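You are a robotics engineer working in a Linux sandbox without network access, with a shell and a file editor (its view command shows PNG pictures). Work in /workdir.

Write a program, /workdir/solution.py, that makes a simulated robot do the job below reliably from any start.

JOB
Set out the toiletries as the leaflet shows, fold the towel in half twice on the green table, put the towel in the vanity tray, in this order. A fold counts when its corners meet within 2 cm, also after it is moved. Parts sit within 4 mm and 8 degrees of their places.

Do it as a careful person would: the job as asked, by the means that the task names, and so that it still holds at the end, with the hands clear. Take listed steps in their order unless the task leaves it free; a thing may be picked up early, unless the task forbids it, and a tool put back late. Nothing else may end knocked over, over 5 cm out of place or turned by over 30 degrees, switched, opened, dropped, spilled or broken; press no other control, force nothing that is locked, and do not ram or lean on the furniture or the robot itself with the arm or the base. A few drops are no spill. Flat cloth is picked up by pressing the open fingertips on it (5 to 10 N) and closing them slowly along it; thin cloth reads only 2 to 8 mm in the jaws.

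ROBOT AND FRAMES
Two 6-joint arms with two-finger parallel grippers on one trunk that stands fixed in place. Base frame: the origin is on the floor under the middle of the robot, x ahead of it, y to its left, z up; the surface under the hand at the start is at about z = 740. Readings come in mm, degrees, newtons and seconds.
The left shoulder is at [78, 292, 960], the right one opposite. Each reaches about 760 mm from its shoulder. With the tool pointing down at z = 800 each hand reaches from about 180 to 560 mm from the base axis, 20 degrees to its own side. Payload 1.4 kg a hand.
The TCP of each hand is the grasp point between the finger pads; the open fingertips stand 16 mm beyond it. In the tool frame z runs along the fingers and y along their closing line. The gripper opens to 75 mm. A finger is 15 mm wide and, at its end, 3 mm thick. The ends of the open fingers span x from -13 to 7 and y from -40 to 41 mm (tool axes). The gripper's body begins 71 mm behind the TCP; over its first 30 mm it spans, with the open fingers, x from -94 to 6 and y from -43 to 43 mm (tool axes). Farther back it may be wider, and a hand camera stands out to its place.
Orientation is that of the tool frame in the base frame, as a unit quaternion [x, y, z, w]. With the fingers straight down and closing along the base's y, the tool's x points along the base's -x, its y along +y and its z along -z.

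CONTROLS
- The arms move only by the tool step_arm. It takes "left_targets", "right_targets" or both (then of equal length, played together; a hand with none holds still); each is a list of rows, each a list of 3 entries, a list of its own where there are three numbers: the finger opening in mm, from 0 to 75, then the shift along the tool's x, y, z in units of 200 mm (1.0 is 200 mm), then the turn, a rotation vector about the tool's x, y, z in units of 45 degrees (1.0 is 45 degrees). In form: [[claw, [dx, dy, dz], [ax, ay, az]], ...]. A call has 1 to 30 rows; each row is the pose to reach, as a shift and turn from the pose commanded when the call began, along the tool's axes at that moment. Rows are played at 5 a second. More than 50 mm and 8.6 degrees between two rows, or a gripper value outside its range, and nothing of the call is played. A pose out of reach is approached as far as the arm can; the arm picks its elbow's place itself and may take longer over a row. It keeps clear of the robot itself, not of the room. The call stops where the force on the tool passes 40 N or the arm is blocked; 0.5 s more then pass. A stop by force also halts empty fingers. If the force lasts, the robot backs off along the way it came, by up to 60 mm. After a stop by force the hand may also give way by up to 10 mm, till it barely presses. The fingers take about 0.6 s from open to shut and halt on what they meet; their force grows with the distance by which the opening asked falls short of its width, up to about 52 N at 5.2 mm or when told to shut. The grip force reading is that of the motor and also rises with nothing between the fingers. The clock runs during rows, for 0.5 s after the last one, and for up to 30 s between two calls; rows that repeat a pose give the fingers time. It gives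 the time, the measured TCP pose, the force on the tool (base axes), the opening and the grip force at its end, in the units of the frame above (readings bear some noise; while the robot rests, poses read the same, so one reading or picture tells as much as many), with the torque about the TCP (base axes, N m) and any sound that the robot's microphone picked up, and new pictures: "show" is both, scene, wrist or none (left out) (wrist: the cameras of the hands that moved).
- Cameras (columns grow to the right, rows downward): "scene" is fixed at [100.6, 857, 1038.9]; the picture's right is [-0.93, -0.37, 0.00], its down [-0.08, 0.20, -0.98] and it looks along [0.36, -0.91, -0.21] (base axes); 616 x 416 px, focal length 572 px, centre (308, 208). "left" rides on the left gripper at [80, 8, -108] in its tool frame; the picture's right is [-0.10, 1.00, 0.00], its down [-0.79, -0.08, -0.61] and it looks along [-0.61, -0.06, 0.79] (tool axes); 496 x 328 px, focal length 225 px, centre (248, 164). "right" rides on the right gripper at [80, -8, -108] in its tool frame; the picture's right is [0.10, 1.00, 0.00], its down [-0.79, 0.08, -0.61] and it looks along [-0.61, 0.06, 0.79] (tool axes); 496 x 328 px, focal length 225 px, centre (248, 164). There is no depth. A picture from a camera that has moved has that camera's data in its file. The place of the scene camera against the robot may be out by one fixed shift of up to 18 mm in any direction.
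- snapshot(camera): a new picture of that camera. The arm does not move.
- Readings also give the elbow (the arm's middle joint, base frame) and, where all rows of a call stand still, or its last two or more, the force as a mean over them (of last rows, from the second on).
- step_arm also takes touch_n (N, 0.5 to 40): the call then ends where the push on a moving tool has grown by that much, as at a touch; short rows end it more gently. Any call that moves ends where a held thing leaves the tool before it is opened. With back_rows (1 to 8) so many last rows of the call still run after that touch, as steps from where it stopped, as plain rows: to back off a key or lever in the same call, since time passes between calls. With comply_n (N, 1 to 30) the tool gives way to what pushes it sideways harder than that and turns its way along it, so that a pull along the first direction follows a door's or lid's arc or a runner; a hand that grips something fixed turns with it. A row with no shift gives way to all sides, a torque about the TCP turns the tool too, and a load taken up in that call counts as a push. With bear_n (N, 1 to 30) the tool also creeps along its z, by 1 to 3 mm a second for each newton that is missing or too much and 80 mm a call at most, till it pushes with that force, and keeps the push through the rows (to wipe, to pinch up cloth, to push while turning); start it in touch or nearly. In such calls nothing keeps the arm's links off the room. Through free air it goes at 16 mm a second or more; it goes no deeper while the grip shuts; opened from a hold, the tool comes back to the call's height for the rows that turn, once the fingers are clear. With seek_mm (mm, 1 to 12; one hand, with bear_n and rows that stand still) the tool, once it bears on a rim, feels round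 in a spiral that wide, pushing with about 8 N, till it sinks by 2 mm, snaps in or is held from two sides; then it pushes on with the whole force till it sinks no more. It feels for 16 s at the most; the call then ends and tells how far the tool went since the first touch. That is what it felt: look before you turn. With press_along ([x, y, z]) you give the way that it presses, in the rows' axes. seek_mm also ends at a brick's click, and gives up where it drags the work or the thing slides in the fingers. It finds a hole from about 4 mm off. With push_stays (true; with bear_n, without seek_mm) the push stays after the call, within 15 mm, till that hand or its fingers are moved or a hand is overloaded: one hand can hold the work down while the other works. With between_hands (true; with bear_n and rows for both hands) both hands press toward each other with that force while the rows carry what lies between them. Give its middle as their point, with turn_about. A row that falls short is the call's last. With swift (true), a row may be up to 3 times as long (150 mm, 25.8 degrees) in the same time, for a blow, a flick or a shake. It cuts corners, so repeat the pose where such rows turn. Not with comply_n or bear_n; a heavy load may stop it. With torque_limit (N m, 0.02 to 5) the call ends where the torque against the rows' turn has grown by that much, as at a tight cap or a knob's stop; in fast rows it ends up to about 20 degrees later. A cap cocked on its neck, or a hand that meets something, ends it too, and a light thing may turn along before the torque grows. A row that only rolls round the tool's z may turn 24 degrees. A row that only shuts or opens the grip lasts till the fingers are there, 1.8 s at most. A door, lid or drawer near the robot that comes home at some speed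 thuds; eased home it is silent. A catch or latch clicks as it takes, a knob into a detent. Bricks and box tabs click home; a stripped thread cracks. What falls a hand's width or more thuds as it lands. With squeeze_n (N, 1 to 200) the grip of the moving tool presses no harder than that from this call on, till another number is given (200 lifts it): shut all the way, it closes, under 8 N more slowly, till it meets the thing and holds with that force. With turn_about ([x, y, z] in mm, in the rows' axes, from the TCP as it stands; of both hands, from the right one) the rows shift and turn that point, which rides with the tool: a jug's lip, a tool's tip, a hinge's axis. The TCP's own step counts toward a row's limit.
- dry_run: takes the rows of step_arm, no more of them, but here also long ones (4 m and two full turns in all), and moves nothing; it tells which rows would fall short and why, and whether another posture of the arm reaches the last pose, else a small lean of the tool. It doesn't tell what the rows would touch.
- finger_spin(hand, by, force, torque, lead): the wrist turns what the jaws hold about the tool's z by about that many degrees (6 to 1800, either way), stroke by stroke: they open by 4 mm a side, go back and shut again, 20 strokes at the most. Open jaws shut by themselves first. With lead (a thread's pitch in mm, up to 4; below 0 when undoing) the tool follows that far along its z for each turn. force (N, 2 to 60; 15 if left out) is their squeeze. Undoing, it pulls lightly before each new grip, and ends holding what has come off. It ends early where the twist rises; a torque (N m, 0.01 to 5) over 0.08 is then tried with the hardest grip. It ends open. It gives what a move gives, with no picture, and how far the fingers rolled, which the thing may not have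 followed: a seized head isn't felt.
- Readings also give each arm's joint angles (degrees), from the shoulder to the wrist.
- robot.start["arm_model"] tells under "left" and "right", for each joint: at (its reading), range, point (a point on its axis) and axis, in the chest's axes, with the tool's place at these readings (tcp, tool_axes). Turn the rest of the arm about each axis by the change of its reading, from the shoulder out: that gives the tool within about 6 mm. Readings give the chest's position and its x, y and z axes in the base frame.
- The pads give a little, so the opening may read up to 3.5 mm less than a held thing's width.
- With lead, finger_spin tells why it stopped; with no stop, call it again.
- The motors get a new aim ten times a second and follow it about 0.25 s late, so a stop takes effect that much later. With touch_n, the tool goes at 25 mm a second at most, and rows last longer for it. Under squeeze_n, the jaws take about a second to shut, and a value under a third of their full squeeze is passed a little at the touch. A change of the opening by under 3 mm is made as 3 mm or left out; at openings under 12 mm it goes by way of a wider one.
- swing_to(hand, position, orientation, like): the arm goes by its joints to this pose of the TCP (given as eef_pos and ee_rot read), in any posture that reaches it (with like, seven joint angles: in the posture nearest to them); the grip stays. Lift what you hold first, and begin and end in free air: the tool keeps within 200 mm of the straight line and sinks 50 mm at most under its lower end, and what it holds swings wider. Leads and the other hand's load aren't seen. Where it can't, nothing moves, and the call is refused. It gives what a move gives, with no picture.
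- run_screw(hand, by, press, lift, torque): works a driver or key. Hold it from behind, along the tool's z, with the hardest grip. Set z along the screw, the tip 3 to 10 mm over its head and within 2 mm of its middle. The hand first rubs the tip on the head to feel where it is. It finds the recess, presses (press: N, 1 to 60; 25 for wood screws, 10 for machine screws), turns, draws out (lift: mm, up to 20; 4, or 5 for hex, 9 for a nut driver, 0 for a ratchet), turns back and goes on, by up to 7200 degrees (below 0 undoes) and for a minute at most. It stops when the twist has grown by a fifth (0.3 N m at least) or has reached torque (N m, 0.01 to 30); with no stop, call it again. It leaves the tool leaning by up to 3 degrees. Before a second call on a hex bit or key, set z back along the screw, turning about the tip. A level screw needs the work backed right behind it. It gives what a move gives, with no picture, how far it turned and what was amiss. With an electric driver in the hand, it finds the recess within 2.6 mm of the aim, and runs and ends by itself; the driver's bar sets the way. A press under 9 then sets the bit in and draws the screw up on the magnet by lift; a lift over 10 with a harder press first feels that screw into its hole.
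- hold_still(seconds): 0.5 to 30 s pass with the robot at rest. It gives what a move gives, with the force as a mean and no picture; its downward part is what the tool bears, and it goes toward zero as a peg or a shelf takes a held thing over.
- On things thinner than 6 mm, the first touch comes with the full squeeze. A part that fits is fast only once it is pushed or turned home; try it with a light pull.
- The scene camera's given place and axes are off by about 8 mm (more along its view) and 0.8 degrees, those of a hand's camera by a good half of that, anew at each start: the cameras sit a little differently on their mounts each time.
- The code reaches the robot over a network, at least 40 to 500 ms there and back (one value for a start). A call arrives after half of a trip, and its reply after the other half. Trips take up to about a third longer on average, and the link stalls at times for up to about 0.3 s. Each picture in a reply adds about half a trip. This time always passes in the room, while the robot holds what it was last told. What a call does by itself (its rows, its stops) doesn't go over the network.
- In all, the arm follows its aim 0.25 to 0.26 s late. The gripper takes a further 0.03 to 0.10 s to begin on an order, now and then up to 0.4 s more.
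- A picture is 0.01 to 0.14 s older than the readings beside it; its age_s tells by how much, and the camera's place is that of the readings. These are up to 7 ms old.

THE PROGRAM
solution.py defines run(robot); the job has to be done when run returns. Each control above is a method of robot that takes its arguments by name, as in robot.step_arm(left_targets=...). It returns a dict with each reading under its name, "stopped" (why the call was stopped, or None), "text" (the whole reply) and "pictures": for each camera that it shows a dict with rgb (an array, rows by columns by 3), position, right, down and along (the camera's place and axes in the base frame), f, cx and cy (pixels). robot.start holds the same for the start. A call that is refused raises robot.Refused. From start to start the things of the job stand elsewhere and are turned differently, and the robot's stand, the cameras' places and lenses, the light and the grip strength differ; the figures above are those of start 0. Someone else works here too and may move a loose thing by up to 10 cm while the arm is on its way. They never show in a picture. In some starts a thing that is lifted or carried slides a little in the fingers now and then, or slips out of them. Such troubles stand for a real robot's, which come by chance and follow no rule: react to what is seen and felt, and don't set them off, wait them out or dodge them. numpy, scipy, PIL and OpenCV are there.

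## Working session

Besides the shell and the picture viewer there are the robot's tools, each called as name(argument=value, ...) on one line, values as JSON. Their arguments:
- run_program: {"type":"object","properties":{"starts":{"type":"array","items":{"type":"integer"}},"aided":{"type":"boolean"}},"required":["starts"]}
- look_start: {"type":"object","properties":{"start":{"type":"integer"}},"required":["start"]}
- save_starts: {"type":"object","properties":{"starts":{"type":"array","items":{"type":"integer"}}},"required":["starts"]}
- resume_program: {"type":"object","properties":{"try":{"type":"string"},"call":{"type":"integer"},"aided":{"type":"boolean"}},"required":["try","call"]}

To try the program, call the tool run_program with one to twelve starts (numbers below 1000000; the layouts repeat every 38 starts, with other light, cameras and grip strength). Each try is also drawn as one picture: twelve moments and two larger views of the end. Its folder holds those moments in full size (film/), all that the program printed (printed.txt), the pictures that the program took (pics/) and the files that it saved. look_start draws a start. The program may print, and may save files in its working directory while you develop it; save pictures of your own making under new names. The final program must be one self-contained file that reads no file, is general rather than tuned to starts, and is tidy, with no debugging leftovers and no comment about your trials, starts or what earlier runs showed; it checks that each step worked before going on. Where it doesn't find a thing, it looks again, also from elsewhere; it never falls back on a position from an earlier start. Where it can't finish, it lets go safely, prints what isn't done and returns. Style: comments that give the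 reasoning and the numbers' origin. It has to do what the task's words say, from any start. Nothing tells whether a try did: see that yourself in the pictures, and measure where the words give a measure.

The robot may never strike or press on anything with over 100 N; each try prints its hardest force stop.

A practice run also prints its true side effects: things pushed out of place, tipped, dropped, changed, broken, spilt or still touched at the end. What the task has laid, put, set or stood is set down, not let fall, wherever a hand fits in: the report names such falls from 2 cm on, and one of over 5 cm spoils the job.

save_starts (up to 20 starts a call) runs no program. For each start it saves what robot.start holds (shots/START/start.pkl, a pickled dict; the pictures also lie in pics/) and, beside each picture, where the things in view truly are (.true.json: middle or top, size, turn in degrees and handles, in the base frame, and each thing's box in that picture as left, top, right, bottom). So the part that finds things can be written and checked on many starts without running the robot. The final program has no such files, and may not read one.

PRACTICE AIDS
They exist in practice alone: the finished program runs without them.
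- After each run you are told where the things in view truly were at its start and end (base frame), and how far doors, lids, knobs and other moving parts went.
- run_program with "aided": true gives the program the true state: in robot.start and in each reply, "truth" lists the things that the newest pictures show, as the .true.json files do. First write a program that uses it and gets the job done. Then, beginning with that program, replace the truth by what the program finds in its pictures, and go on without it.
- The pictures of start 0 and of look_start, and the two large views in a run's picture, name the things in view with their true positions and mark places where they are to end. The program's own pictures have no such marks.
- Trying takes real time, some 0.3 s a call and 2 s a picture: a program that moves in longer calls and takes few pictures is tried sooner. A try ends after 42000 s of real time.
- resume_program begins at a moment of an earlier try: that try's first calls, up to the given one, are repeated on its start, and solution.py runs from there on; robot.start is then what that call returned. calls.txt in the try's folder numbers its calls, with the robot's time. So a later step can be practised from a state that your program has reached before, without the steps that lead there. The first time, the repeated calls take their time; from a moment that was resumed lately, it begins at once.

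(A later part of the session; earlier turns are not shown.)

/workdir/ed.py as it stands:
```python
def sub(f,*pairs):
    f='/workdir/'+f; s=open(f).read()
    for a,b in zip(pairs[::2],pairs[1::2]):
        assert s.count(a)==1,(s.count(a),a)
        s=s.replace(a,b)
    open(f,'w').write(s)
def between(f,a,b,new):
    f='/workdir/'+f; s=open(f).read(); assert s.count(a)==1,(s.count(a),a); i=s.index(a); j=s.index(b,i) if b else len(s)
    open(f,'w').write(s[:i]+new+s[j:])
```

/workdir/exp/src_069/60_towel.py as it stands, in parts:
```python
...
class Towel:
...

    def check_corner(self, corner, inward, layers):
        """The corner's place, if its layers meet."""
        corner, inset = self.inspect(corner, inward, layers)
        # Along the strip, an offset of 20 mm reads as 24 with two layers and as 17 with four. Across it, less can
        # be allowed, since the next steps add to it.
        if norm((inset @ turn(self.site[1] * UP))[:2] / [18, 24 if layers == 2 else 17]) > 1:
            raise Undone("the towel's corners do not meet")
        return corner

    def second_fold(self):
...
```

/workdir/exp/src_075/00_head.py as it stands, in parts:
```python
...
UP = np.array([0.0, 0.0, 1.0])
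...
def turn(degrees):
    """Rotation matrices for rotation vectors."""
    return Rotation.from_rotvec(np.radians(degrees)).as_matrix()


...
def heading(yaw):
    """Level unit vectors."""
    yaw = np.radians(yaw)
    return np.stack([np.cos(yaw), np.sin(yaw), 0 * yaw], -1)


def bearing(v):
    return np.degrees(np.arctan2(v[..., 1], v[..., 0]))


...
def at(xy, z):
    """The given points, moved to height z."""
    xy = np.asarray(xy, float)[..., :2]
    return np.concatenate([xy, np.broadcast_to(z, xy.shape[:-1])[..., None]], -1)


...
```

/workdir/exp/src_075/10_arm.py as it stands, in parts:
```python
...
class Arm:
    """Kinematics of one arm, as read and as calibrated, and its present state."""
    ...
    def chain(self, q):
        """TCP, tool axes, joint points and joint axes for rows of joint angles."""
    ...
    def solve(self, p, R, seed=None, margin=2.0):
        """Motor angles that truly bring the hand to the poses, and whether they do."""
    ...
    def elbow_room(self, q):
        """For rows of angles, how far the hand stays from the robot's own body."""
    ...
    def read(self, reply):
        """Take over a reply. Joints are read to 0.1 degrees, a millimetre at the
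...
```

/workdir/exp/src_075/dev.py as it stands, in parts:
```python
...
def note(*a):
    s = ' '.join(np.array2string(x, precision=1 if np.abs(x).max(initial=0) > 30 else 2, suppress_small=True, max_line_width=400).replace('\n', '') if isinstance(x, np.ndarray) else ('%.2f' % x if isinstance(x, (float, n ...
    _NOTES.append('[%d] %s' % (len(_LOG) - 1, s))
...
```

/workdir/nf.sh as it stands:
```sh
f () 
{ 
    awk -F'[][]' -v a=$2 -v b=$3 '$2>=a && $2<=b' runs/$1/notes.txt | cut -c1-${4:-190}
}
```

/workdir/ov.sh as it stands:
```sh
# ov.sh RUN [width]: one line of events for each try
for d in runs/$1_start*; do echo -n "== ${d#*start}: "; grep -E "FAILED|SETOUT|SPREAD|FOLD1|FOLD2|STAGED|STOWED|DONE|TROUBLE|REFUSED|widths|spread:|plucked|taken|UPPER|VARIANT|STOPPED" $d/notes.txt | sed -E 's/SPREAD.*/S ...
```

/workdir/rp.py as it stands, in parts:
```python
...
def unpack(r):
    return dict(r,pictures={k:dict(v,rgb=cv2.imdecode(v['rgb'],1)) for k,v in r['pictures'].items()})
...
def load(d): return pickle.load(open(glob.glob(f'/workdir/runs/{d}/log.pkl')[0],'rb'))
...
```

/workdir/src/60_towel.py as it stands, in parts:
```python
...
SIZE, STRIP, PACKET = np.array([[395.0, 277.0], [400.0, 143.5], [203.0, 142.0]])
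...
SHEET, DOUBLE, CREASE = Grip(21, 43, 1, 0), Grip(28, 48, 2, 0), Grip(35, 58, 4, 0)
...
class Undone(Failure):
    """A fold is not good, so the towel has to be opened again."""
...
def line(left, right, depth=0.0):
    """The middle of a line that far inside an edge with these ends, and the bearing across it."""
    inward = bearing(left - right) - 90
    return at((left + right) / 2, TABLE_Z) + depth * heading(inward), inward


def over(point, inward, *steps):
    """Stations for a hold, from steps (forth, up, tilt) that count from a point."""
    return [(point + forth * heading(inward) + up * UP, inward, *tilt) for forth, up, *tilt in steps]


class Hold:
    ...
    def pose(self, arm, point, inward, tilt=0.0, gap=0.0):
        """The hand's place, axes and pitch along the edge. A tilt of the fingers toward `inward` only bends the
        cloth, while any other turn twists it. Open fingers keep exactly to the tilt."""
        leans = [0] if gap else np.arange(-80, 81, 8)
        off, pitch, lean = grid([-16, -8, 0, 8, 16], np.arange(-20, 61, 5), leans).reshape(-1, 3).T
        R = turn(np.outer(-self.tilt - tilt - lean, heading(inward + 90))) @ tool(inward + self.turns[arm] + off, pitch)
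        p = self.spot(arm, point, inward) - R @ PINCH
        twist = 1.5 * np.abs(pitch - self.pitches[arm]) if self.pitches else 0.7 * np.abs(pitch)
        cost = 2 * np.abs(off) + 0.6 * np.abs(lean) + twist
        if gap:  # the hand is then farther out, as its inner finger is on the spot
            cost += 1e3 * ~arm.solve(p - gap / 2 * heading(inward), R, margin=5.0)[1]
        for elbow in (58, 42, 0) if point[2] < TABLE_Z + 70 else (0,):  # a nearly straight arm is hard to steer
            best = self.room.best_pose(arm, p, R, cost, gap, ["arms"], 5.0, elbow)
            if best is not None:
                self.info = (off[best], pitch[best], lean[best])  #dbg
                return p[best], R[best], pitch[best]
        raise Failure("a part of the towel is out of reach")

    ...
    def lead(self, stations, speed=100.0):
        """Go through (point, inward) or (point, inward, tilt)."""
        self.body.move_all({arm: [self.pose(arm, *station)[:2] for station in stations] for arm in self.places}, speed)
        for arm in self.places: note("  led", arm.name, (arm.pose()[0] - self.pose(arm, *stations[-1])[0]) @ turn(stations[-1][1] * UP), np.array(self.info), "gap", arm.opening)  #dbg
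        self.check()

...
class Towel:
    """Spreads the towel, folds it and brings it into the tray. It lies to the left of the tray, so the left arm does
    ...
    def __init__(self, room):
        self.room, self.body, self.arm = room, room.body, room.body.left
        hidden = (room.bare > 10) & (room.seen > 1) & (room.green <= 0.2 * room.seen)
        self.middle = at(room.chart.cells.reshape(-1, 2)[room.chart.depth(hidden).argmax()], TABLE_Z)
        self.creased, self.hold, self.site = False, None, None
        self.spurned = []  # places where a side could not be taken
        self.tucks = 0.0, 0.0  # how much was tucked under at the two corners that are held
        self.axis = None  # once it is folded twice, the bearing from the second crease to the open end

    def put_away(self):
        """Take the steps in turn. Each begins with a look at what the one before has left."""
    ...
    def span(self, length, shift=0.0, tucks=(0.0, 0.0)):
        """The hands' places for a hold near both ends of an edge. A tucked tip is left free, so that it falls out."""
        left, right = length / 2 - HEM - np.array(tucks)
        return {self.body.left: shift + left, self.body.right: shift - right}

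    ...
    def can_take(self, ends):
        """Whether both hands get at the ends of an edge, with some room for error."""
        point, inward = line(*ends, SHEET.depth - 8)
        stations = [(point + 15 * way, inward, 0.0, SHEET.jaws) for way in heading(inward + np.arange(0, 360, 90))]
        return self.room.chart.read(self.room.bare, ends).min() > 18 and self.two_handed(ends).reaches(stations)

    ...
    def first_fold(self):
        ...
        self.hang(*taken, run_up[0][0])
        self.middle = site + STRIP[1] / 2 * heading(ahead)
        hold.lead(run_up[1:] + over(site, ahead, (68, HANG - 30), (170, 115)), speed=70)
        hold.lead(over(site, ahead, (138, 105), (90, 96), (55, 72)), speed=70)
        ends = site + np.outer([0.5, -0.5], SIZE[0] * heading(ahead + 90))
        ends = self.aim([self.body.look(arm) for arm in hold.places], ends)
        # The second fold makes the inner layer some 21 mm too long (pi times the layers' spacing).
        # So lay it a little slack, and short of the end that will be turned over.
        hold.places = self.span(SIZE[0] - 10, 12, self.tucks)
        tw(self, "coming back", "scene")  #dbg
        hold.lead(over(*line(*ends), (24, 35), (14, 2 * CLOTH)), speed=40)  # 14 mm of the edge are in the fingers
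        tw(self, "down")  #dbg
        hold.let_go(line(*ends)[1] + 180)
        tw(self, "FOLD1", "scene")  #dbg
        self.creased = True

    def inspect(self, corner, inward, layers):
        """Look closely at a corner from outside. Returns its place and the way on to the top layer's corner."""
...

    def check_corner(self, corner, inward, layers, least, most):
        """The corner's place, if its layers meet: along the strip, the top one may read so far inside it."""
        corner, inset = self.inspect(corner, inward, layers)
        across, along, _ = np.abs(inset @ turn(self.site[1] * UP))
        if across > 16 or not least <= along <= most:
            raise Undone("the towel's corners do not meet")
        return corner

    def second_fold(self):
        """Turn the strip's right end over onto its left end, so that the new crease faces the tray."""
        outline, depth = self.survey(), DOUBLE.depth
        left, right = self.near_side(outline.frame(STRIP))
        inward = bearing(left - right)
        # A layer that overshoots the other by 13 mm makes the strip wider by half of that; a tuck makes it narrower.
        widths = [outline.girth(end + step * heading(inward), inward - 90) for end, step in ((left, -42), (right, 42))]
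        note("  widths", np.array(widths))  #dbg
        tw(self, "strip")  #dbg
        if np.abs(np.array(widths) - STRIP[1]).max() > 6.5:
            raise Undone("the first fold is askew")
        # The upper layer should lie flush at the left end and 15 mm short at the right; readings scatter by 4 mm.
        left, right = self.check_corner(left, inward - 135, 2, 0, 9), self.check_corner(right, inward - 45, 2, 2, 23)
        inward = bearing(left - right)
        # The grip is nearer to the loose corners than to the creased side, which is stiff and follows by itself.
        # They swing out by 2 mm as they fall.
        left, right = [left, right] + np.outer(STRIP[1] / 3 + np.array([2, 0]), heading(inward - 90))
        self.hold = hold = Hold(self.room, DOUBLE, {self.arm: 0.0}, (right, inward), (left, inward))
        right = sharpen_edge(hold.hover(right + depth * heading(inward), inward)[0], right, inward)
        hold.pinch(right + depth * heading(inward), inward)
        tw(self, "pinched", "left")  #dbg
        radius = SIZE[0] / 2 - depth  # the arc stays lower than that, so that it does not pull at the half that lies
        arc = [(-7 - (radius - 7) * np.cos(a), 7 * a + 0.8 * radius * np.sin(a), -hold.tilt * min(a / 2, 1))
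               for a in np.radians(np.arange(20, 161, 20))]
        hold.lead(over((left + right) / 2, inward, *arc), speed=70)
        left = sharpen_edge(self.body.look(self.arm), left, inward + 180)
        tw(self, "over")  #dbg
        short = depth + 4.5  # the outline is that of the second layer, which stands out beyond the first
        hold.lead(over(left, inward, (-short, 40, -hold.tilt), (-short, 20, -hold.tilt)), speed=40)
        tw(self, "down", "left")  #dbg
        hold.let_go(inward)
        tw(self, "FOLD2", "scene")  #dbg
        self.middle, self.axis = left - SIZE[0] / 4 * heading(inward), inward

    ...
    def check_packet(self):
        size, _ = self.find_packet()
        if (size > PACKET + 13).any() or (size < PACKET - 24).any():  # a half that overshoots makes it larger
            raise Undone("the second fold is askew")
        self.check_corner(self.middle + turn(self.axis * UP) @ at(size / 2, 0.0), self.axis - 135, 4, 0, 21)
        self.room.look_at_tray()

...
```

```bash
cd /workdir && python3 - <<'E'
from ed import *
f='src/60_towel.py'
sub(f,'''        if gap:  # the hand is then farther out, as its inner finger is on the spot
            cost += 1e3 * ~arm.solve(p - gap / 2 * heading(inward), R, margin=5.0)[1]
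''','''        if gap:  # an open hand starts farther out, with its inner finger on the spot
            cost[~arm.solve(p - gap / 2 * heading(inward), R, margin=5.0)[1]] = np.inf
''','''        point, inward = line(*ends, SHEET.depth - 8)
        stations = [(point + 15 * way,''','''        point, inward = line(*ends, SHEET.depth)
        stations = [(point + 8 * way,''',
'''        self.tucks = 0.0, 0.0  # how much was tucked under at the two corners that are held
''','''        self.tucks = 0.0, 0.0  # how much was tucked under at the two corners that are held
        self.slack = 8.5  # how much shorter than the lower layer the first fold lays the upper one
        self.lowest_corner = None  # the left one of the lower layer, as seen before it was covered
''',
'''        hold.places = self.span(SIZE[0] - 10, 12, self.tucks)
''','''        hold.places, self.lowest_corner = self.span(SIZE[0] - self.slack, 7 + self.slack / 2, self.tucks), ends[0]
''')
between(f,'    def check_corner(','    def second_fold(','''    def check_corner(self, corner, inward, layers):
        """The place of a corner whose layers meet across the strip, and how far short the top one ends along it."""
        corner, inset = self.inspect(corner, inward, layers)
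        across, along, _ = np.abs(inset @ turn(self.site[1] * UP))
        if across > 16:
            raise Undone("the towel's corners do not meet")
        return corner, along

''')
sub(f,'''        # The upper layer should lie flush at the left end and 15 mm short at the right; readings scatter by 4 mm.
        left, right = self.check_corner(left, inward - 135, 2, 0, 9), self.check_corner(right, inward - 45, 2, 2, 23)
        inward = bearing(left - right)
''','''        # The upper layer should cover the left end and be 15 mm short of the right; such a step reads 4 mm too little.
        (left, bare), (right, short) = self.check_corner(left, inward - 135, 2), self.check_corner(right, inward - 45, 2)
        if bare > 9 or not 2 <= short <= 16.5:
            self.slack += np.clip(11 - short, -8, 8) / 2  # about half of the error is the arm's, and comes again
            raise Undone("the towel's corners do not meet")
        inward = bearing(left - right)
        # Where the grip is to come down, from the left end. An upper layer that stands out there hides the lowest
        # one's corners, and one that is very short at the right end is barely gripped and stays behind.
        overlap = np.clip((left - self.lowest_corner) @ heading(inward), -6, 8)
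        inside = depth + 4.5 + 0.6 * overlap - 1.5 * max(short - 13, 0)
        note("  inside", overlap, short, inside)  #dbg
''','''        short = depth + 4.5  # the outline is that of the second layer, which stands out beyond the first
        hold.lead(over(left, inward, (-short, 40, -hold.tilt), (-short, 20, -hold.tilt)), speed=40)
''','''        hold.lead(over(left, inward, (-inside, 40, -hold.tilt), (-inside, 20, -hold.tilt)), speed=40)
''','''        self.check_corner(self.middle + turn(self.axis * UP) @ at(size / 2, 0.0), self.axis - 135, 4, 0, 21)
''','''        if self.check_corner(self.middle + turn(self.axis * UP) @ at(size / 2, 0.0), self.axis - 135, 4)[1] > 21:
            raise Undone("the towel's corners do not meet")
''')
E
awk 'length>120 && !/#dbg/' src/[0-9]*.py; cat exp/e31.py; grep -n "lowest_corner\|self.slack" src/60_towel.py
```

```text
        (left, bare), (right, short) = self.check_corner(left, inward - 135, 2), self.check_corner(right, inward - 45, 2)
def run(robot):
    self = T = setup(robot, '067_start1007', 410)
    for arm in self.body.arms: self.body.grip(arm, arm.gap)
    T.room.tray.filled = list(SEATS)
    T.middle = mine(self.room.tray, truth('towel')['centre'])
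    T.first_fold()
259:        self.slack = 8.5  # how much shorter than the lower layer the first fold lays the upper one
260:        self.lowest_corner = None  # the left one of the lower layer, as seen before it was covered
628:        hold.places, self.lowest_corner = self.span(SIZE[0] - self.slack, 7 + self.slack / 2, self.tucks), ends[0]
672:            self.slack += np.clip(11 - short, -8, 8) / 2  # about half of the error is the arm's, and comes again
677:        overlap = np.clip((left - self.lowest_corner) @ heading(inward), -6, 8)
```

```bash
cd /workdir && python3 - <<'E'
from ed import *
f='src/60_towel.py'
sub(f,'''        (left, bare), (right, short) = self.check_corner(left, inward - 135, 2), self.check_corner(right, inward - 45, 2)
''','''        left, bare = self.check_corner(left, inward - 135, 2)
        right, short = self.check_corner(right, inward - 45, 2)
''')
E
cat > exp/e32.py <<'E'
_init = Towel.__init__
def _init2(self, room):
    _init(self, room); self.slack = 15.0
Towel.__init__ = _init2
E
python3 build.py exp/e32.py
```

```text
(no output)
```

run_program(starts=[1083,1060,1089,1090,1091,1092,1093,1094,1095,1096,1097,1099], aided=true)

```text
start 1083: the program ran to its end; ended at 1482 s after 817 calls; force stops 0; side effects: none; picture: runs/076_start1083/film.png
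truly, at the start (base frame, mm): lotion bottle middle [235.0, 246.0, 779.0], turned -159.0 degrees; mouthwash bottle middle [397.0, 119.0, 779.0], turned -100.0 degrees; bath gel bottle middle [389.0, 295.0, 779.0], turned -135.0 degrees; dental kit middle [433.0, 67.0, 785.0], turned -46.0 degrees; wrapped soap middle [536.0, -25.0, 750.0], turned -45.0 degrees; towel middle [313.0, 524.0, 761.0], its own corners [[291.0, 548.0, 743.0], [411.0, 520.0, 744.0], [382.0, 442.0, 765.0], [192.0, 518.0, 743.0]], 29% lying open; green table top [467.0, 495.0, 740.0], turned -45.0 degrees; vanity tray top [573.0, 233.0, 746.0], turned -45.0 degrees
truly, at the end (base frame, mm): lotion bottle middle [749.0, 213.0, 787.0], turned 178.0 degrees; mouthwash bottle middle [713.0, 178.0, 787.0], turned -72.0 degrees; bath gel bottle middle [677.0, 142.0, 787.0], turned -132.0 degrees; dental kit middle [642.0, 106.0, 793.0], turned -44.0 degrees; wrapped soap middle [601.0, 65.0, 768.0], turned -5.0 degrees; towel middle [552.0, 207.0, 759.0], its own corners [[442.0, 236.0, 749.0], [446.0, 235.0, 772.0], [442.0, 245.0, 768.0], [443.0, 237.0, 755.0]], 26% lying open; green table top [467.0, 495.0, 740.0], turned -45.0 degrees; vanity tray top [574.0, 233.0, 746.0], turned -45.0 degrees; leaflet middle [669.0, 507.0, 873.0], turned -48.0 degrees

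start 1060: the program ran to its end; ended at 985 s after 533 calls; force stops 0; side effects: none; picture: runs/076_start1060/film.png
truly, at the start (base frame, mm): lotion bottle middle [498.0, 31.0, 779.0], turned -170.0 degrees; mouthwash bottle middle [346.0, 171.0, 779.0], turned -61.0 degrees; bath gel bottle middle [416.0, 131.0, 779.0], turned 146.0 degrees; dental kit middle [448.0, 84.0, 785.0], turned 20.0 degrees; wrapped soap middle [630.0, -22.0, 750.0], turned -7.0 degrees; towel middle [227.0, 544.0, 760.0], its own corners [[207.0, 569.0, 743.0], [317.0, 527.0, 743.0], [287.0, 434.0, 745.0], [108.0, 564.0, 743.0]], 31% lying open; green table top [431.0, 530.0, 740.0], turned -45.0 degrees; vanity tray top [538.0, 268.0, 746.0], turned -45.0 degrees; vanity tray middle [562.0, 244.0, 752.0], turned -45.0 degrees
truly, at the end (base frame, mm): lotion bottle middle [714.0, 248.0, 787.0], turned 152.0 degrees; mouthwash bottle middle [679.0, 214.0, 787.0], turned -13.0 degrees; bath gel bottle middle [643.0, 177.0, 787.0], turned -172.0 degrees; dental kit middle [608.0, 143.0, 793.0], turned 136.0 degrees; wrapped soap middle [566.0, 100.0, 768.0], turned 52.0 degrees; towel middle [516.0, 241.0, 759.0], its own corners [[404.0, 270.0, 753.0], [408.0, 267.0, 771.0], [407.0, 281.0, 768.0], [407.0, 272.0, 758.0]], 26% lying open; green table top [431.0, 530.0, 740.0], turned -45.0 degrees; vanity tray top [538.0, 268.0, 746.0], turned -45.0 degrees

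start 1089: the program ran to its end; ended at 1152 s after 618 calls; force stops 0; side effects: none; picture: runs/076_start1089/film.png
truly, at the start (base frame, mm): lotion bottle middle [414.0, 38.0, 779.0], turned 131.0 degrees; mouthwash bottle middle [493.0, -456.0, 779.0], turned -11.0 degrees; bath gel bottle middle [328.0, -167.0, 779.0], turned -65.0 degrees; dental kit middle [344.0, -353.0, 785.0], turned -90.0 degrees; wrapped soap middle [348.0, -498.0, 750.0], turned 59.0 degrees; towel middle [490.0, 155.0, 762.0], its own corners [[499.0, 188.0, 743.0], [491.0, 34.0, 743.0], [488.0, 47.0, 752.0], [420.0, 258.0, 743.0]], 31% lying open; green table top [630.0, 20.0, 740.0], turned -90.0 degrees; vanity tray top [520.0, -241.0, 746.0], turned -90.0 degrees; vanity tray middle [520.0, -275.0, 752.0], turned -90.0 degrees
truly, at the end (base frame, mm): lotion bottle middle [630.0, -379.0, 787.0], turned 80.0 degrees; mouthwash bottle middle [581.0, -378.0, 787.0], turned -1.0 degrees; bath gel bottle middle [531.0, -379.0, 787.0], turned -91.0 degrees; dental kit middle [479.0, -379.0, 793.0], turned -90.0 degrees; wrapped soap middle [420.0, -378.0, 768.0], turned 87.0 degrees; towel middle [489.0, -244.0, 759.0], its own corners [[429.0, -146.0, 749.0], [435.0, -149.0, 771.0], [438.0, -139.0, 768.0], [435.0, -144.0, 761.0]], 26% lying open; green table top [630.0, 20.0, 740.0], turned -90.0 degrees; vanity tray top [520.0, -241.0, 746.0], turned -90.0 degrees; vanity tray middle [520.0, -275.0, 752.0], turned -90.0 degrees

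start 1090: the program ran to its end; ended at 973 s after 569 calls; force stops 0; side effects: none; picture: runs/076_start1090/film.png
truly, at the start (base frame, mm): lotion bottle middle [380.0, -43.0, 779.0], turned -157.0 degrees; mouthwash bottle middle [368.0, -458.0, 779.0], turned -52.0 degrees; bath gel bottle middle [427.0, 29.0, 779.0], turned 111.0 degrees; dental kit middle [266.0, -412.0, 785.0], turned 105.0 degrees; wrapped soap middle [279.0, -288.0, 750.0], turned -2.0 degrees; towel middle [427.0, 111.0, 764.0], its own corners [[442.0, 132.0, 743.0], [488.0, 38.0, 743.0], [413.0, -4.0, 799.0], [351.0, 206.0, 743.0]], 29% lying open; green table top [580.0, 20.0, 740.0], turned -90.0 degrees; vanity tray top [470.0, -241.0, 746.0], turned -90.0 degrees; vanity tray middle [470.0, -275.0, 752.0], turned -90.0 degrees; leaflet middle [765.0, -173.0, 873.0], turned -84.0 degrees
truly, at the end (base frame, mm): lotion bottle middle [581.0, -378.0, 787.0], turned 149.0 degrees; mouthwash bottle middle [530.0, -379.0, 787.0], turned -28.0 degrees; bath gel bottle middle [481.0, -379.0, 787.0], turned 49.0 degrees; dental kit middle [431.0, -378.0, 793.0], turned 90.0 degrees; wrapped soap middle [370.0, -379.0, 768.0], turned -63.0 degrees; towel middle [432.0, -241.0, 759.0], its own corners [[364.0, -152.0, 751.0], [365.0, -152.0, 771.0], [370.0, -144.0, 766.0], [367.0, -147.0, 757.0]], 27% lying open; green table top [580.0, 20.0, 740.0], turned -90.0 degrees; vanity tray top [470.0, -241.0, 746.0], turned -90.0 degrees; vanity tray middle [470.0, -275.0, 752.0], turned -90.0 degrees

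start 1091: the program ran to its end; ended at 1099 s after 623 calls; force stops 0; side effects: none; picture: runs/076_start1091/film.png
truly, at the start (base frame, mm): lotion bottle middle [306.0, 49.0, 779.0], turned 71.0 degrees; mouthwash bottle middle [393.0, 148.0, 779.0], turned -16.0 degrees; bath gel bottle middle [375.0, 214.0, 779.0], turned 80.0 degrees; dental kit middle [314.0, -73.0, 785.0], turned -21.0 degrees; wrapped soap middle [325.0, -300.0, 750.0], turned -52.0 degrees; towel middle [502.0, 281.0, 761.0], its own corners [[509.0, 315.0, 743.0], [551.0, 198.0, 744.0], [473.0, 180.0, 775.0], [433.0, 384.0, 743.0]], 30% lying open; green table top [630.0, 170.0, 740.0], turned -90.0 degrees; vanity tray top [520.0, -91.0, 746.0], turned -90.0 degrees; vanity tray middle [520.0, -125.0, 752.0], turned -90.0 degrees
truly, at the end (base frame, mm): lotion bottle middle [630.0, -227.0, 787.0], turned 12.0 degrees; mouthwash bottle middle [580.0, -227.0, 787.0], turned -63.0 degrees; bath gel bottle middle [531.0, -228.0, 787.0], turned 28.0 degrees; dental kit middle [480.0, -229.0, 793.0], turned -90.0 degrees; wrapped soap middle [419.0, -228.0, 768.0], turned -91.0 degrees; towel middle [480.0, -101.0, 760.0], its own corners [[418.0, -4.0, 749.0], [418.0, -13.0, 769.0], [422.0, 2.0, 762.0], [415.0, -3.0, 756.0]], 25% lying open; green table top [630.0, 170.0, 740.0], turned -90.0 degrees; vanity tray top [520.0, -91.0, 746.0], turned -90.0 degrees; vanity tray middle [520.0, -125.0, 752.0], turned -90.0 degrees

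start 1092: the program ran to its end; ended at 883 s after 565 calls; force stops 0; side effects: none; picture: runs/076_start1092/film.png
truly, at the start (base frame, mm): lotion bottle middle [278.0, -42.0, 779.0], turned 67.0 degrees; mouthwash bottle middle [453.0, 66.0, 779.0], turned -37.0 degrees; bath gel bottle middle [244.0, 29.0, 779.0], turned -114.0 degrees; dental kit middle [283.0, -209.0, 785.0], turned -164.0 degrees; wrapped soap middle [369.0, -370.0, 750.0], turned -49.0 degrees; towel middle [380.0, 237.0, 763.0], its own corners [[365.0, 267.0, 743.0], [469.0, 214.0, 744.0], [427.0, 146.0, 771.0], [261.0, 271.0, 743.0]], 28% lying open; green table top [580.0, 120.0, 740.0], turned -90.0 degrees; vanity tray top [470.0, -141.0, 746.0], turned -90.0 degrees; vanity tray middle [470.0, -175.0, 752.0], turned -90.0 degrees; leaflet middle [753.0, 48.0, 873.0], turned -99.0 degrees
truly, at the end (base frame, mm): lotion bottle middle [580.0, -278.0, 787.0], turned -1.0 degrees; mouthwash bottle middle [529.0, -278.0, 787.0], turned -82.0 degrees; bath gel bottle middle [479.0, -279.0, 787.0], turned -150.0 degrees; dental kit middle [429.0, -279.0, 793.0], turned 90.0 degrees; wrapped soap middle [369.0, -278.0, 768.0], turned -40.0 degrees; towel middle [437.0, -146.0, 759.0], its own corners [[381.0, -46.0, 749.0], [379.0, -55.0, 772.0], [383.0, -41.0, 767.0], [374.0, -46.0, 756.0]], 26% lying open; green table top [580.0, 120.0, 740.0], turned -90.0 degrees; vanity tray top [470.0, -141.0, 746.0], turned -90.0 degrees; vanity tray middle [470.0, -175.0, 752.0], turned -90.0 degrees

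start 1093: the program ran to its end; ended at 773 s after 461 calls; force stops 0; side effects: none; picture: runs/076_start1093/film.png
truly, at the start (base frame, mm): lotion bottle middle [370.0, 47.0, 779.0], turned 150.0 degrees; mouthwash bottle middle [390.0, -257.0, 779.0], turned 131.0 degrees; bath gel bottle middle [385.0, -203.0, 779.0], turned 78.0 degrees; dental kit middle [461.0, -386.0, 785.0], turned -49.0 degrees; wrapped soap middle [557.0, -380.0, 750.0], turned -123.0 degrees; towel middle [537.0, 222.0, 762.0], its own corners [[537.0, 257.0, 743.0], [613.0, 154.0, 743.0], [539.0, 118.0, 769.0], [440.0, 296.0, 743.0]], 29% lying open; green table top [680.0, 120.0, 740.0], turned -90.0 degrees; vanity tray top [570.0, -141.0, 746.0], turned -90.0 degrees; vanity tray middle [570.0, -175.0, 752.0], turned -90.0 degrees
truly, at the end (base frame, mm): lotion bottle middle [680.0, -279.0, 787.0], turned 103.0 degrees; mouthwash bottle middle [630.0, -278.0, 787.0], turned 82.0 degrees; bath gel bottle middle [579.0, -279.0, 787.0], turned 57.0 degrees; dental kit middle [529.0, -279.0, 793.0], turned -90.0 degrees; wrapped soap middle [470.0, -280.0, 768.0], turned -112.0 degrees; towel middle [526.0, -149.0, 759.0], its own corners [[454.0, -63.0, 750.0], [455.0, -66.0, 769.0], [455.0, -55.0, 761.0], [457.0, -60.0, 755.0]], 25% lying open; green table top [680.0, 120.0, 740.0], turned -90.0 degrees; vanity tray top [570.0, -141.0, 746.0], turned -90.0 degrees; vanity tray middle [570.0, -175.0, 752.0], turned -90.0 degrees

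start 1094: the program ran to its end; ended at 1208 s after 697 calls; force stops 0; side effects: none; picture: runs/076_start1094/film.png
truly, at the start (base frame, mm): lotion bottle middle [351.0, -329.0, 779.0], turned -90.0 degrees; mouthwash bottle middle [340.0, -242.0, 779.0], turned -90.0 degrees; bath gel bottle middle [340.0, -62.0, 779.0], turned -22.0 degrees; dental kit middle [351.0, -494.0, 785.0], turned -139.0 degrees; wrapped soap middle [293.0, -316.0, 750.0], turned 176.0 degrees; towel middle [494.0, 85.0, 762.0], its own corners [[490.0, 121.0, 743.0], [570.0, 25.0, 744.0], [504.0, -18.0, 777.0], [389.0, 159.0, 743.0]], 28% lying open; green table top [630.0, 20.0, 740.0], turned -90.0 degrees; vanity tray top [520.0, -241.0, 746.0], turned -90.0 degrees; vanity tray middle [520.0, -275.0, 752.0], turned -90.0 degrees
truly, at the end (base frame, mm): lotion bottle middle [629.0, -378.0, 787.0], turned -71.0 degrees; mouthwash bottle middle [580.0, -377.0, 787.0], turned -138.0 degrees; bath gel bottle middle [530.0, -378.0, 787.0], turned -61.0 degrees; dental kit middle [479.0, -379.0, 793.0], turned -90.0 degrees; wrapped soap middle [420.0, -379.0, 768.0], turned -128.0 degrees; towel middle [483.0, -245.0, 759.0], its own corners [[420.0, -150.0, 751.0], [425.0, -153.0, 771.0], [425.0, -140.0, 767.0], [419.0, -151.0, 756.0]], 26% lying open; green table top [630.0, 20.0, 740.0], turned -90.0 degrees; vanity tray top [520.0, -241.0, 746.0], turned -90.0 degrees; vanity tray middle [520.0, -275.0, 752.0], turned -90.0 degrees

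start 1095: the program ran to its end; ended at 724 s after 499 calls; force stops 0; side effects: none; picture: runs/076_start1095/film.png
truly, at the start (base frame, mm): lotion bottle middle [517.0, 27.0, 779.0], turned -21.0 degrees; mouthwash bottle middle [542.0, -401.0, 779.0], turned 62.0 degrees; bath gel bottle middle [430.0, 26.0, 779.0], turned -117.0 degrees; dental kit middle [383.0, -159.0, 785.0], turned 17.0 degrees; wrapped soap middle [356.0, -293.0, 750.0], turned 91.0 degrees; towel middle [517.0, 338.0, 760.0], its own corners [[536.0, 377.0, 743.0], [560.0, 254.0, 744.0], [473.0, 218.0, 743.0], [468.0, 454.0, 743.0]], 32% lying open; green table top [680.0, 120.0, 740.0], turned -90.0 degrees; vanity tray top [570.0, -141.0, 746.0], turned -90.0 degrees; vanity tray middle [570.0, -175.0, 752.0], turned -90.0 degrees
truly, at the end (base frame, mm): lotion bottle middle [679.0, -279.0, 787.0], turned -49.0 degrees; mouthwash bottle middle [631.0, -279.0, 787.0], turned 74.0 degrees; bath gel bottle middle [581.0, -278.0, 787.0], turned -156.0 degrees; dental kit middle [529.0, -279.0, 793.0], turned -90.0 degrees; wrapped soap middle [470.0, -278.0, 768.0], turned 97.0 degrees; towel middle [524.0, -146.0, 759.0], its own corners [[457.0, -54.0, 749.0], [458.0, -60.0, 770.0], [461.0, -48.0, 762.0], [455.0, -53.0, 754.0]], 25% lying open; green table top [680.0, 120.0, 740.0], turned -90.0 degrees; vanity tray top [570.0, -141.0, 746.0], turned -90.0 degrees; vanity tray middle [570.0, -175.0, 752.0], turned -90.0 degrees

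start 1096: the program ran to its end; ended at 813 s after 434 calls; force stops 0; side effects: none; picture: runs/076_start1096/film.png
truly, at the start (base frame, mm): lotion bottle middle [415.0, 105.0, 779.0], turned -99.0 degrees; mouthwash bottle middle [497.0, 106.0, 779.0], turned 103.0 degrees; bath gel bottle middle [378.0, -181.0, 779.0], turned -125.0 degrees; dental kit middle [395.0, -283.0, 785.0], turned -49.0 degrees; wrapped soap middle [396.0, -374.0, 750.0], turned -94.0 degrees; towel middle [540.0, 283.0, 760.0], its own corners [[560.0, 322.0, 743.0], [590.0, 206.0, 744.0], [498.0, 155.0, 743.0], [482.0, 408.0, 743.0]], 34% lying open; green table top [680.0, 120.0, 740.0], turned -90.0 degrees; vanity tray top [570.0, -141.0, 746.0], turned -90.0 degrees; vanity tray middle [570.0, -175.0, 752.0], turned -90.0 degrees
truly, at the end (base frame, mm): lotion bottle middle [680.0, -278.0, 787.0], turned -154.0 degrees; mouthwash bottle middle [629.0, -279.0, 787.0], turned 60.0 degrees; bath gel bottle middle [581.0, -278.0, 787.0], turned -140.0 degrees; dental kit middle [529.0, -279.0, 793.0], turned -90.0 degrees; wrapped soap middle [470.0, -279.0, 768.0], turned -78.0 degrees; towel middle [526.0, -143.0, 759.0], its own corners [[462.0, -49.0, 751.0], [458.0, -55.0, 772.0], [464.0, -44.0, 765.0], [463.0, -49.0, 757.0]], 26% lying open; green table top [680.0, 120.0, 740.0], turned -90.0 degrees; vanity tray top [570.0, -141.0, 746.0], turned -90.0 degrees; vanity tray middle [570.0, -175.0, 752.0], turned -90.0 degrees

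start 1097: the program ran to its end; ended at 1173 s after 650 calls; force stops 0; side effects: none; picture: runs/076_start1097/film.png
truly, at the start (base frame, mm): lotion bottle middle [295.0, -3.0, 779.0], turned -53.0 degrees; mouthwash bottle middle [284.0, -90.0, 779.0], turned 28.0 degrees; bath gel bottle middle [320.0, 138.0, 779.0], turned 10.0 degrees; dental kit middle [434.0, 41.0, 785.0], turned 151.0 degrees; wrapped soap middle [359.0, -408.0, 750.0], turned 85.0 degrees; towel middle [373.0, 310.0, 760.0], its own corners [[378.0, 341.0, 743.0], [365.0, 189.0, 743.0], [362.0, 202.0, 755.0], [301.0, 406.0, 743.0]], 30% lying open; green table top [580.0, 120.0, 740.0], turned -90.0 degrees; vanity tray top [470.0, -141.0, 746.0], turned -90.0 degrees; vanity tray middle [470.0, -175.0, 752.0], turned -90.0 degrees; leaflet middle [732.0, -59.0, 873.0], turned -88.0 degrees
truly, at the end (base frame, mm): lotion bottle middle [579.0, -278.0, 787.0], turned -117.0 degrees; mouthwash bottle middle [529.0, -278.0, 787.0], turned -29.0 degrees; bath gel bottle middle [481.0, -278.0, 787.0], turned -47.0 degrees; dental kit middle [430.0, -279.0, 793.0], turned 90.0 degrees; wrapped soap middle [369.0, -278.0, 768.0], turned 103.0 degrees; towel middle [428.0, -146.0, 759.0], its own corners [[365.0, -52.0, 749.0], [364.0, -56.0, 770.0], [364.0, -43.0, 766.0], [362.0, -51.0, 758.0]], 26% lying open; green table top [580.0, 120.0, 740.0], turned -90.0 degrees; vanity tray top [470.0, -141.0, 746.0], turned -90.0 degrees; vanity tray middle [470.0, -175.0, 752.0], turned -90.0 degrees

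start 1099: the program ran to its end; ended at 2458 s after 1365 calls; force stops 0; side effects: none; picture: runs/076_start1099/film.png
truly, at the start (base frame, mm): lotion bottle middle [468.0, -318.0, 779.0], turned 162.0 degrees; mouthwash bottle middle [342.0, -114.0, 779.0], turned 21.0 degrees; bath gel bottle middle [355.0, 53.0, 779.0], turned -141.0 degrees; dental kit middle [432.0, 57.0, 785.0], turned 46.0 degrees; wrapped soap middle [332.0, -245.0, 750.0], turned -83.0 degrees; towel middle [448.0, 294.0, 761.0], its own corners [[448.0, 334.0, 743.0], [525.0, 232.0, 743.0], [462.0, 184.0, 751.0], [349.0, 374.0, 743.0]], 28% lying open; green table top [630.0, 170.0, 740.0], turned -90.0 degrees; vanity tray top [520.0, -91.0, 746.0], turned -90.0 degrees; vanity tray middle [520.0, -125.0, 752.0], turned -90.0 degrees
truly, at the end (base frame, mm): lotion bottle middle [630.0, -228.0, 787.0], turned 158.0 degrees; mouthwash bottle middle [581.0, -228.0, 787.0], turned 7.0 degrees; bath gel bottle middle [531.0, -228.0, 787.0], turned -162.0 degrees; dental kit middle [481.0, -229.0, 793.0], turned -89.0 degrees; wrapped soap middle [419.0, -229.0, 768.0], turned -101.0 degrees; towel middle [482.0, -100.0, 760.0], its own corners [[413.0, -6.0, 762.0], [417.0, -6.0, 755.0], [415.0, -3.0, 749.0], [411.0, -20.0, 774.0]], 26% lying open; green table top [630.0, 170.0, 740.0], turned -90.0 degrees; vanity tray top [520.0, -91.0, 746.0], turned -90.0 degrees; vanity tray middle [520.0, -125.0, 752.0], turned -90.0 degrees
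```

```bash
cd /workdir; bash ov.sh 076 1500 | sed -E 's/widths \[[^]]*\] //g'; python3 an8.py 076; grep -H inside runs/076_*/notes.txt | sed 's/runs.076_start//; s/.notes.txt//' | tr '\n' ' '
```

```text
== 1060: [185] STOPPED (left hand): the held thing left the tool [189] TROUBLE (left hand): the held thing left the tool [305] SETOUT [386] SPREAD [415] FOLD1 [3, 11] [428] [452] FOLD2 [19] [499] STAGED 18 [526] STOWED 14 [533] DONE 
== 1083: [310] SETOUT [457] STOPPED (right hand): the held thing left the tool [460] taken [461] spread: a part of the towel is out of reach [576] spread: an arm did not get to its goal [669] SPREAD [698] FOLD1 [1, 11] [711] [736] FOLD2 [15] [784] STAGED 16 [810] STOWED 10 [817] DONE 
== 1089: [234] SETOUT [442] taken [477] SPREAD [505] FOLD1 [7, 17] [518] [542] FOLD2 [11] [588] STAGED 10 [611] STOWED 11 [618] DONE 
== 1090: [307] SETOUT [419] SPREAD [447] FOLD1 [8, 20] [460] [484] FOLD2 [14] [535] STAGED 13 [562] STOWED 10 [569] DONE 
== 1091: [228] SETOUT [350] SPREAD [378] FOLD1 [4, 26] [391] [397] FAILED 1 corners do not meet [408] UPPER [443] FOLD1 [10, 21] [453] [459] FAILED 1 corners do not meet [470] UPPER [506] FOLD1 [3, 15] [519] [543] FOLD2 [12] [589] STAGED 12 [616] STOWED 15 [623] DONE 
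== 1092: [219] SETOUT [348] SPREAD [377] FOLD1 [4, 21] [390] [396] FAILED 1 corners do not meet [407] UPPER [443] FOLD1 [10, 13] [456] [481] FOLD2 [16] [531] STAGED 17 [558] STOWED 14 [565] DONE 
== 1093: [234] SETOUT [307] SPREAD [336] FOLD1 [4, 18] [359] [383] FOLD2 [12] [427] STAGED 10 [454] STOWED 11 [461] DONE 
== 1094: [216] SETOUT [301] SPREAD [329] FOLD1 [3, 24] [342] [348] FAILED 1 corners do not meet [355] UPPER [390] FOLD1 [13, 26] [403] [409] FAILED 1 corners do not meet [416] UPPER [434] STOPPED (left hand): the held thing left the tool [454] FOLD1 [12, 24] [467] [473] FAILED 1 corners do not meet [480] UPPER [515] FOLD1 [1, 17] [528] [534] FAILED 1 corners do not meet [544] UPPER [579] FOLD1 [3, 11] [592] [616] FOLD2 [16] [664] STAGED 16 [690] STOWED 12 [697] DONE 
== 1095: [278] SETOUT [347] SPREAD [375] FOLD1 [9, 16] [388] [412] FOLD2 [14] [459] STAGED 14 [492] STOWED 12 [499] DONE 
== 1096: [219] SETOUT [285] SPREAD [313] FOLD1 [2, 15] [323] [347] FOLD2 [12] [402] STAGED 13 [427] STOWED 12 [434] DONE 
== 1097: [220] SETOUT [419] taken [441] SPREAD [469] FOLD1 [4, 22] [482] [488] FAILED 1 corners do not meet [498] UPPER [533] FOLD1 [4, 16] [546] [570] FOLD2 [16] [616] STAGED 14 [642] STOWED 12 [650] DONE 
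== 1099: [304] TROUBLE the dental kit does not go into its well [390] SETOUT [484] SPREAD [513] FOLD1 [7, 12] [526] [550] FOLD2 [23] [561] FAILED 2 corners do not meet [583] plucked [801] plucked [977] SPREAD [992] STOPPED (right hand): the held thing left the tool [994] FAILED 0 (right hand): the held thing left the tool [999] FAILED 0 an arm did not get to its goal [1073] taken [1156] taken [1223] SPREAD [1252] FOLD1 [17, 2] [1265] [1289] FOLD2 [16] [1335] STAGED 17 [1358] STOWED 17 [1365] DONE 
076_start1060 [ 3 -1  2 11] [ 2 -1  8 11  0 -6] 18 [ 4  0  9  6  1 -5] 13
076_start1083 [ 0 -1 -1 11] [-2  1  2 11  0 -4] 15 [ 1  0  6  7  2 -3] 10
076_start1089 [ 4  6 -7 15] [ 2  7  1 11  3  2] 11 [ 6  3  8  8  6 -2] 11
076_start1090 [ 3  7 -1 20] [ 2  7  5 13  3  4] 13 [3 5 6 8 1 0] 10
076_start1091 [-3  1 -4 14] [-3  2  2  9  1 -3] 12 [-3  1  4  6  0 -9] 15
076_start1092 [-10  -1  -5  11] [-10   0  -5   8  -4  -8] 16 [-7  0  2  5 -2 -9] 14
076_start1093 [ 3  3 -8 17] [ 3  4  1 12  4  3] 12 [ 3  3  2  8  1 -3] 11
076_start1094 [-2 -2 -6  9] [-2 -1  1 15  4  1] 16 [-1 -1  5 10  5 -3] 13
076_start1095 [ 7 -5  0 16] [-2  5  4 10  1 -4] 14 [-2  1  4  6  1 -6] 12
076_start1096 [ 1  2 -1 15] [ 1  3 -2 10 -5 -2] 12 [ 1  0  2  5 -4 -6] 12
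076_start1097 [-4  1 -7 14] [-3  3 -5 15 -2  1] 15 [-3  1 -1  9 -1 -4] 13
076_start1099 [ 2 -1 -6 16] [  2  -1  -3  -2  -1 -16] 16 [  2  -3  -2  -3  -4 -17] 17
[ 0.3  0.8 -3.7 14.1 -0.8  2.4  0.8 10.2  0.3 -2.7 14.5  0.3  0.8  3.8  6.2  0.5 -5.6 12.9]
[4.3 3.2 3.2 3.  3.5 2.8 3.8 4.2 2.8 5.4 2.2 3.5 2.  3.2 3.2 2.9 4.3 2. ]
1060:[434]   inside -6.00 10.03 28.90 1083:[718]   inside -5.18 6.42 29.39 1089:[524]   inside 8.00 11.97 37.30 1090:[466]   inside 4.12 12.98 34.97 1091:[525]   inside -0.62 14.00 30.63 1092:[463]   inside 0.87 9.96 33.02 1093:[365]   inside -1.06 10.00 31.86 1094:[598]   inside -6.00 12.00 28.90 1095:[394]   inside 0.69 11.07 32.91 1096:[329]   inside -3.30 9.00 30.52 1097:[552]   inside -2.15 15.00 28.21 1099:[532]   inside -0.66 5.00 32.11 1099:[1271]   inside -1.02 15.01 28.88 
```

```bash
cd /workdir && source nf.sh; f 076_start1099 526 562 | cut -c1-200; echo; f 076_start1099 977 1003 | cut -c1-260; echo; f 076_start1083 445 464 | cut -c1-220; echo;  f 076_start1083 562 578 | cut -c1-260
```

```text
[526] shot 3 cover 0.53 [[339. 466. 747.] [337.  81. 743.] [336.  93. 748.] [338. 473. 753.]] 0.50
[526]   widths [142.  141.5]
[526] strip [[2,191,7],[1,-194,3],[0,-182,8],[1,198,13]]   D [7, 12]
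[529]   corner left [338.1 477.2 742.8] -46.40 [0.78 1.  ]
[529]   inset 2 [ 3. -0.  0.] True
[532]   corner left [336.7  80.3 742.8] 42.40 [0.85 1.  ]
[532]   inset 2 [4.5 5.  0. ] True
[532]   inside -0.66 5.00 32.11
[540]   pinch left [ 2.24 -0.45  0.87] gap 4.20 [ 1.6 -2.7  5.1] pitch 0 felt -0.28
[541] pinched [[2,191,7],[15,-191,13],[5,-181,16],[2,198,13]] tips [[49,-164,8]] D [7, 14]
[543]   led left [ 2.28 -0.92 -0.77] [0 0 0] gap 4.20
[545] over [[2,191,7],[17,-71,74],[1,-35,73],[0,7,6]] tips [[51,152,73]] D [80]
[546]   led left [-0.13  0.04 -0.23] [0 0 0] gap 4.20
[547] down [[2,191,6],[33,-48,41],[9,0,33],[-1,7,7]] tips [[51,172,28]] D [65]
[550] FOLD2 [[2,191,5],[6,0,20],[12,20,8],[-1,7,6]]   D [23]
[558] shot 2 cover 0.25 [[339. 466. 745.] [345. 466. 765.] [351. 486. 753.] [338. 473. 751.]] 0.26
[558] packet [-123.4  505.7  740. ] 88.50 [202.7 142.1]
[561]   corner left [339.7 489.5 742.8] -47.90 [0.63 1.  ]
[561]   inset 4 [  6.42 -22.18   0.  ] True
[561] FAILED 2 the towel's corners do not meet
[562] site [336.7 275.2 740. ] 0 [-195.  400.  740.] 7.91 7.91

[977] shot 3 cover 1.02 [[405. 230. 743.] [386. 626. 743.] [658. 639. 743.] [671. 247. 750.]] 1.00
[977] misses [[5.83 2.19] [7.09 3.29]] plain [395.9 396. ] 1 tired 0
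[977] stroke [  0.   19.    0.2   0.    0.    0.  100. ] lack 0.99
[977] SPREAD [[381.6 632.6 745.5] [402.2 238.1 745.5]]
[986]   corner left [385.3 635.7 742.8] -44.40 [0.86 1.  ]
[986]   corner right [402.2 235.6 742.8] 46.80 [0.69 0.75]
[986]   tucks [0. 0.]
[986] hover [[68,-45,3],[49,351,3],[321,364,3],[334,-28,10]]   D []
[989]   pinch left [4.94 4.23 8.5 ] gap 2.60 [-4.5 -2.2  7.4] pitch 0 felt 3.34
[989]   pinch right [1.61 1.31 4.69] gap 2.60 [-6.1 -4.1  6.1] pitch 50 felt 7.52
[991] pinched [[85,-38,3],[74,355,14],[321,364,3],[334,-28,10]] tips [[76,344,12],[87,-15,8]] D []
[991]   run-up 90
[992]    >> step_arm stopped in row 12 (right hand): the held thing left the tool; the commanded pose is now the measured one
[992] STOPPED stopped in row 12 (right hand): the held thing left the tool; the commanded pose is now the measured one
[994] FAILED 0 stopped in row 12 (right hand): the held thing left the tool; the commanded pose is now the measured one
[997] site [336.7 275.2 740. ] 0 [-195.  400.  740.] 7.91 7.91
[998]    >> step_arm right hand out of reach, approached as far as the arm can: row 1 (row 1: the arm is stretched; short by 17.0 mm and 3.0 degrees)
[999] FAILED 0 an arm did not get to its goal
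[999] site [336.7 275.2 740. ] 0 [-195.  400.  740.] 7.91 7.91

[446] shot 4 cover 1.02 [[309. 662. 743.] [503. 398. 744.] [285. 229. 743.] [ 96. 494. 743.]] 0.92
[446] misses [[ 4.8 29.4] [39.2  0.9]] plain [347.4 351.4] 1 tired 4
[446] stroke [ 0.   14.4  20.74  1.12  0.   -0.   20.  ] lack 33.12
[457]    >> step_arm stopped in row 16 (right hand): the held thing left the tool; the commanded pose is now the measured one
[457] STOPPED stopped in row 16 (right hand): the held thing left the tool; the commanded pose is now the measured one
[460]   pinch left [ 1.13 -2.9   3.46] gap 3.00 [-1.7 -3.2  5.6] pitch -5 felt 2.26
[460]   pinch right [ 1.59 -0.84  6.16] gap 2.40 [-3.5 -4.3  5.6] pitch 45 felt 7.19
[460] taken [[135,218,3],[253,-88,4],[16,-186,1],[-103,108,2]] tips [[-97,120,7],[13,-165,10]] D []
[461]   led left [-0.76 -1.63  0.05] [ 0 -5  0] gap 3.00
[461]   led right [-3.4   0.63 -4.57] [ 0 45 16] gap 2.40
[461] spread: a part of the towel is out of reach
[463]   led left [ 2.12 -1.5  -0.44] [ 0 -5  0] gap 2.70
[463]   led right [4.71 0.62 2.26] [ 0 45  0] gap 2.40
[464] laid out [[241,224,6],[241,-167,4],[-16,-175,14],[-2,179,3]] tips [[-18,152,21],[-15,-153,26]] D []

[564] shot 3 cover 1.15 [[335. 709. 746.] [499. 350. 744.] [245. 240. 743.] [120. 582. 743.]] 1.00
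[564] misses [[ 1.84  6.51] [17.77  2.01]] plain [404.  367.4] 1 tired 3
[564] stroke [ 0.15  8.66 14.41  1.04  0.    0.   20.  ] lack 10.08
[574]    >> step_arm right hand out of reach, approached as far as the arm can: row 8 (row 8: the arm would meet the robot's body; short by 3.0 mm and 0.0 degrees)
[576] spread: an arm did not get to its goal
```

```bash
cd /workdir && python3 - <<'E'
from rp import *
for d,c in (('076_start1083',574),('075_start1083',540),('075_start1083',640),('075_start1083',702),('076_start1083',455),('076_start1083',679)):
    L=load(d); st=unpack(L[0][2]); snaps=pickle.load(open(f'runs/{d}/state.pkl','rb'))[0]
    a=Arm.__new__(Arm); a.__dict__.update(snaps[c-1][1]); p,R=[x[0] for x in a.chain(a.command)[:2]]
    rows=L[c][1]['right_targets']; P=np.array([p+R@np.array(r[1])*200 for r in rows]); RR=np.array([R@turn(np.array(r[2])*45) for r in rows])
    e=a.errors.copy(); a.errors=np.zeros(15); q=a.solve(P,RR,a.q)[0]
    print(d,c,a.elbow_room(q).round(),rows[0][0])
    a.read(L[c][2]); print('  at stop',a.elbow_room(a.q[None]),a.q, a.chain(a.q)[0])
E
```

```text
076_start1083 574 [ 3.  2.  1. -1. -2. -3. -3. -5. -5. -5. -5. -5.] 43.0
  at stop [-3.96] [ 72.44  57.61  70.6   16.49  79.12 -21.7 ] [[219.43 255.9  777.32]]
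075_start1083 540 [ 24.  20.  13.   6.   2.  -2.  -6. -12. -12. -12. -12. -12.] 43.0
  at stop [-1.05] [ 70.34  57.59  66.29  26.49  69.52 -37.6 ] [[219.54 245.8  789.7 ]]
075_start1083 640 [22. 19. 15.  8.  1. -0. -5. -6. -6. -6. -6.] 43.0
  at stop [2.06] [ 70.57  61.03  66.43  11.42  67.61 -29.5 ] [[221.18 288.15 783.62]]
075_start1083 702 [54. 55. 52. 46. 44. 41. 40. 39. 39. 39. 39.] 43.0
  at stop [39.58] [ 62.74  60.47  68.48  23.09  58.91 -51.  ] [[267.34 226.71 763.17]]
076_start1083 455 [56. 53. 52. 51. 47. 45. 43. 43. 43. 42. 42.] 43.0
  at stop [43.27] [ 62.28  61.05  70.69  14.58  55.02 -46.31] [[265.85 241.51 762.59]]
076_start1083 679 [20. 20. 19. 19. 21. 21. 14. 12. 11. 11. 12. 12.] 43.0
  at stop [13.32] [ 64.76  61.81  70.91  12.3   49.21 -49.5 ] [[230.37 257.63 764.7 ]]
```

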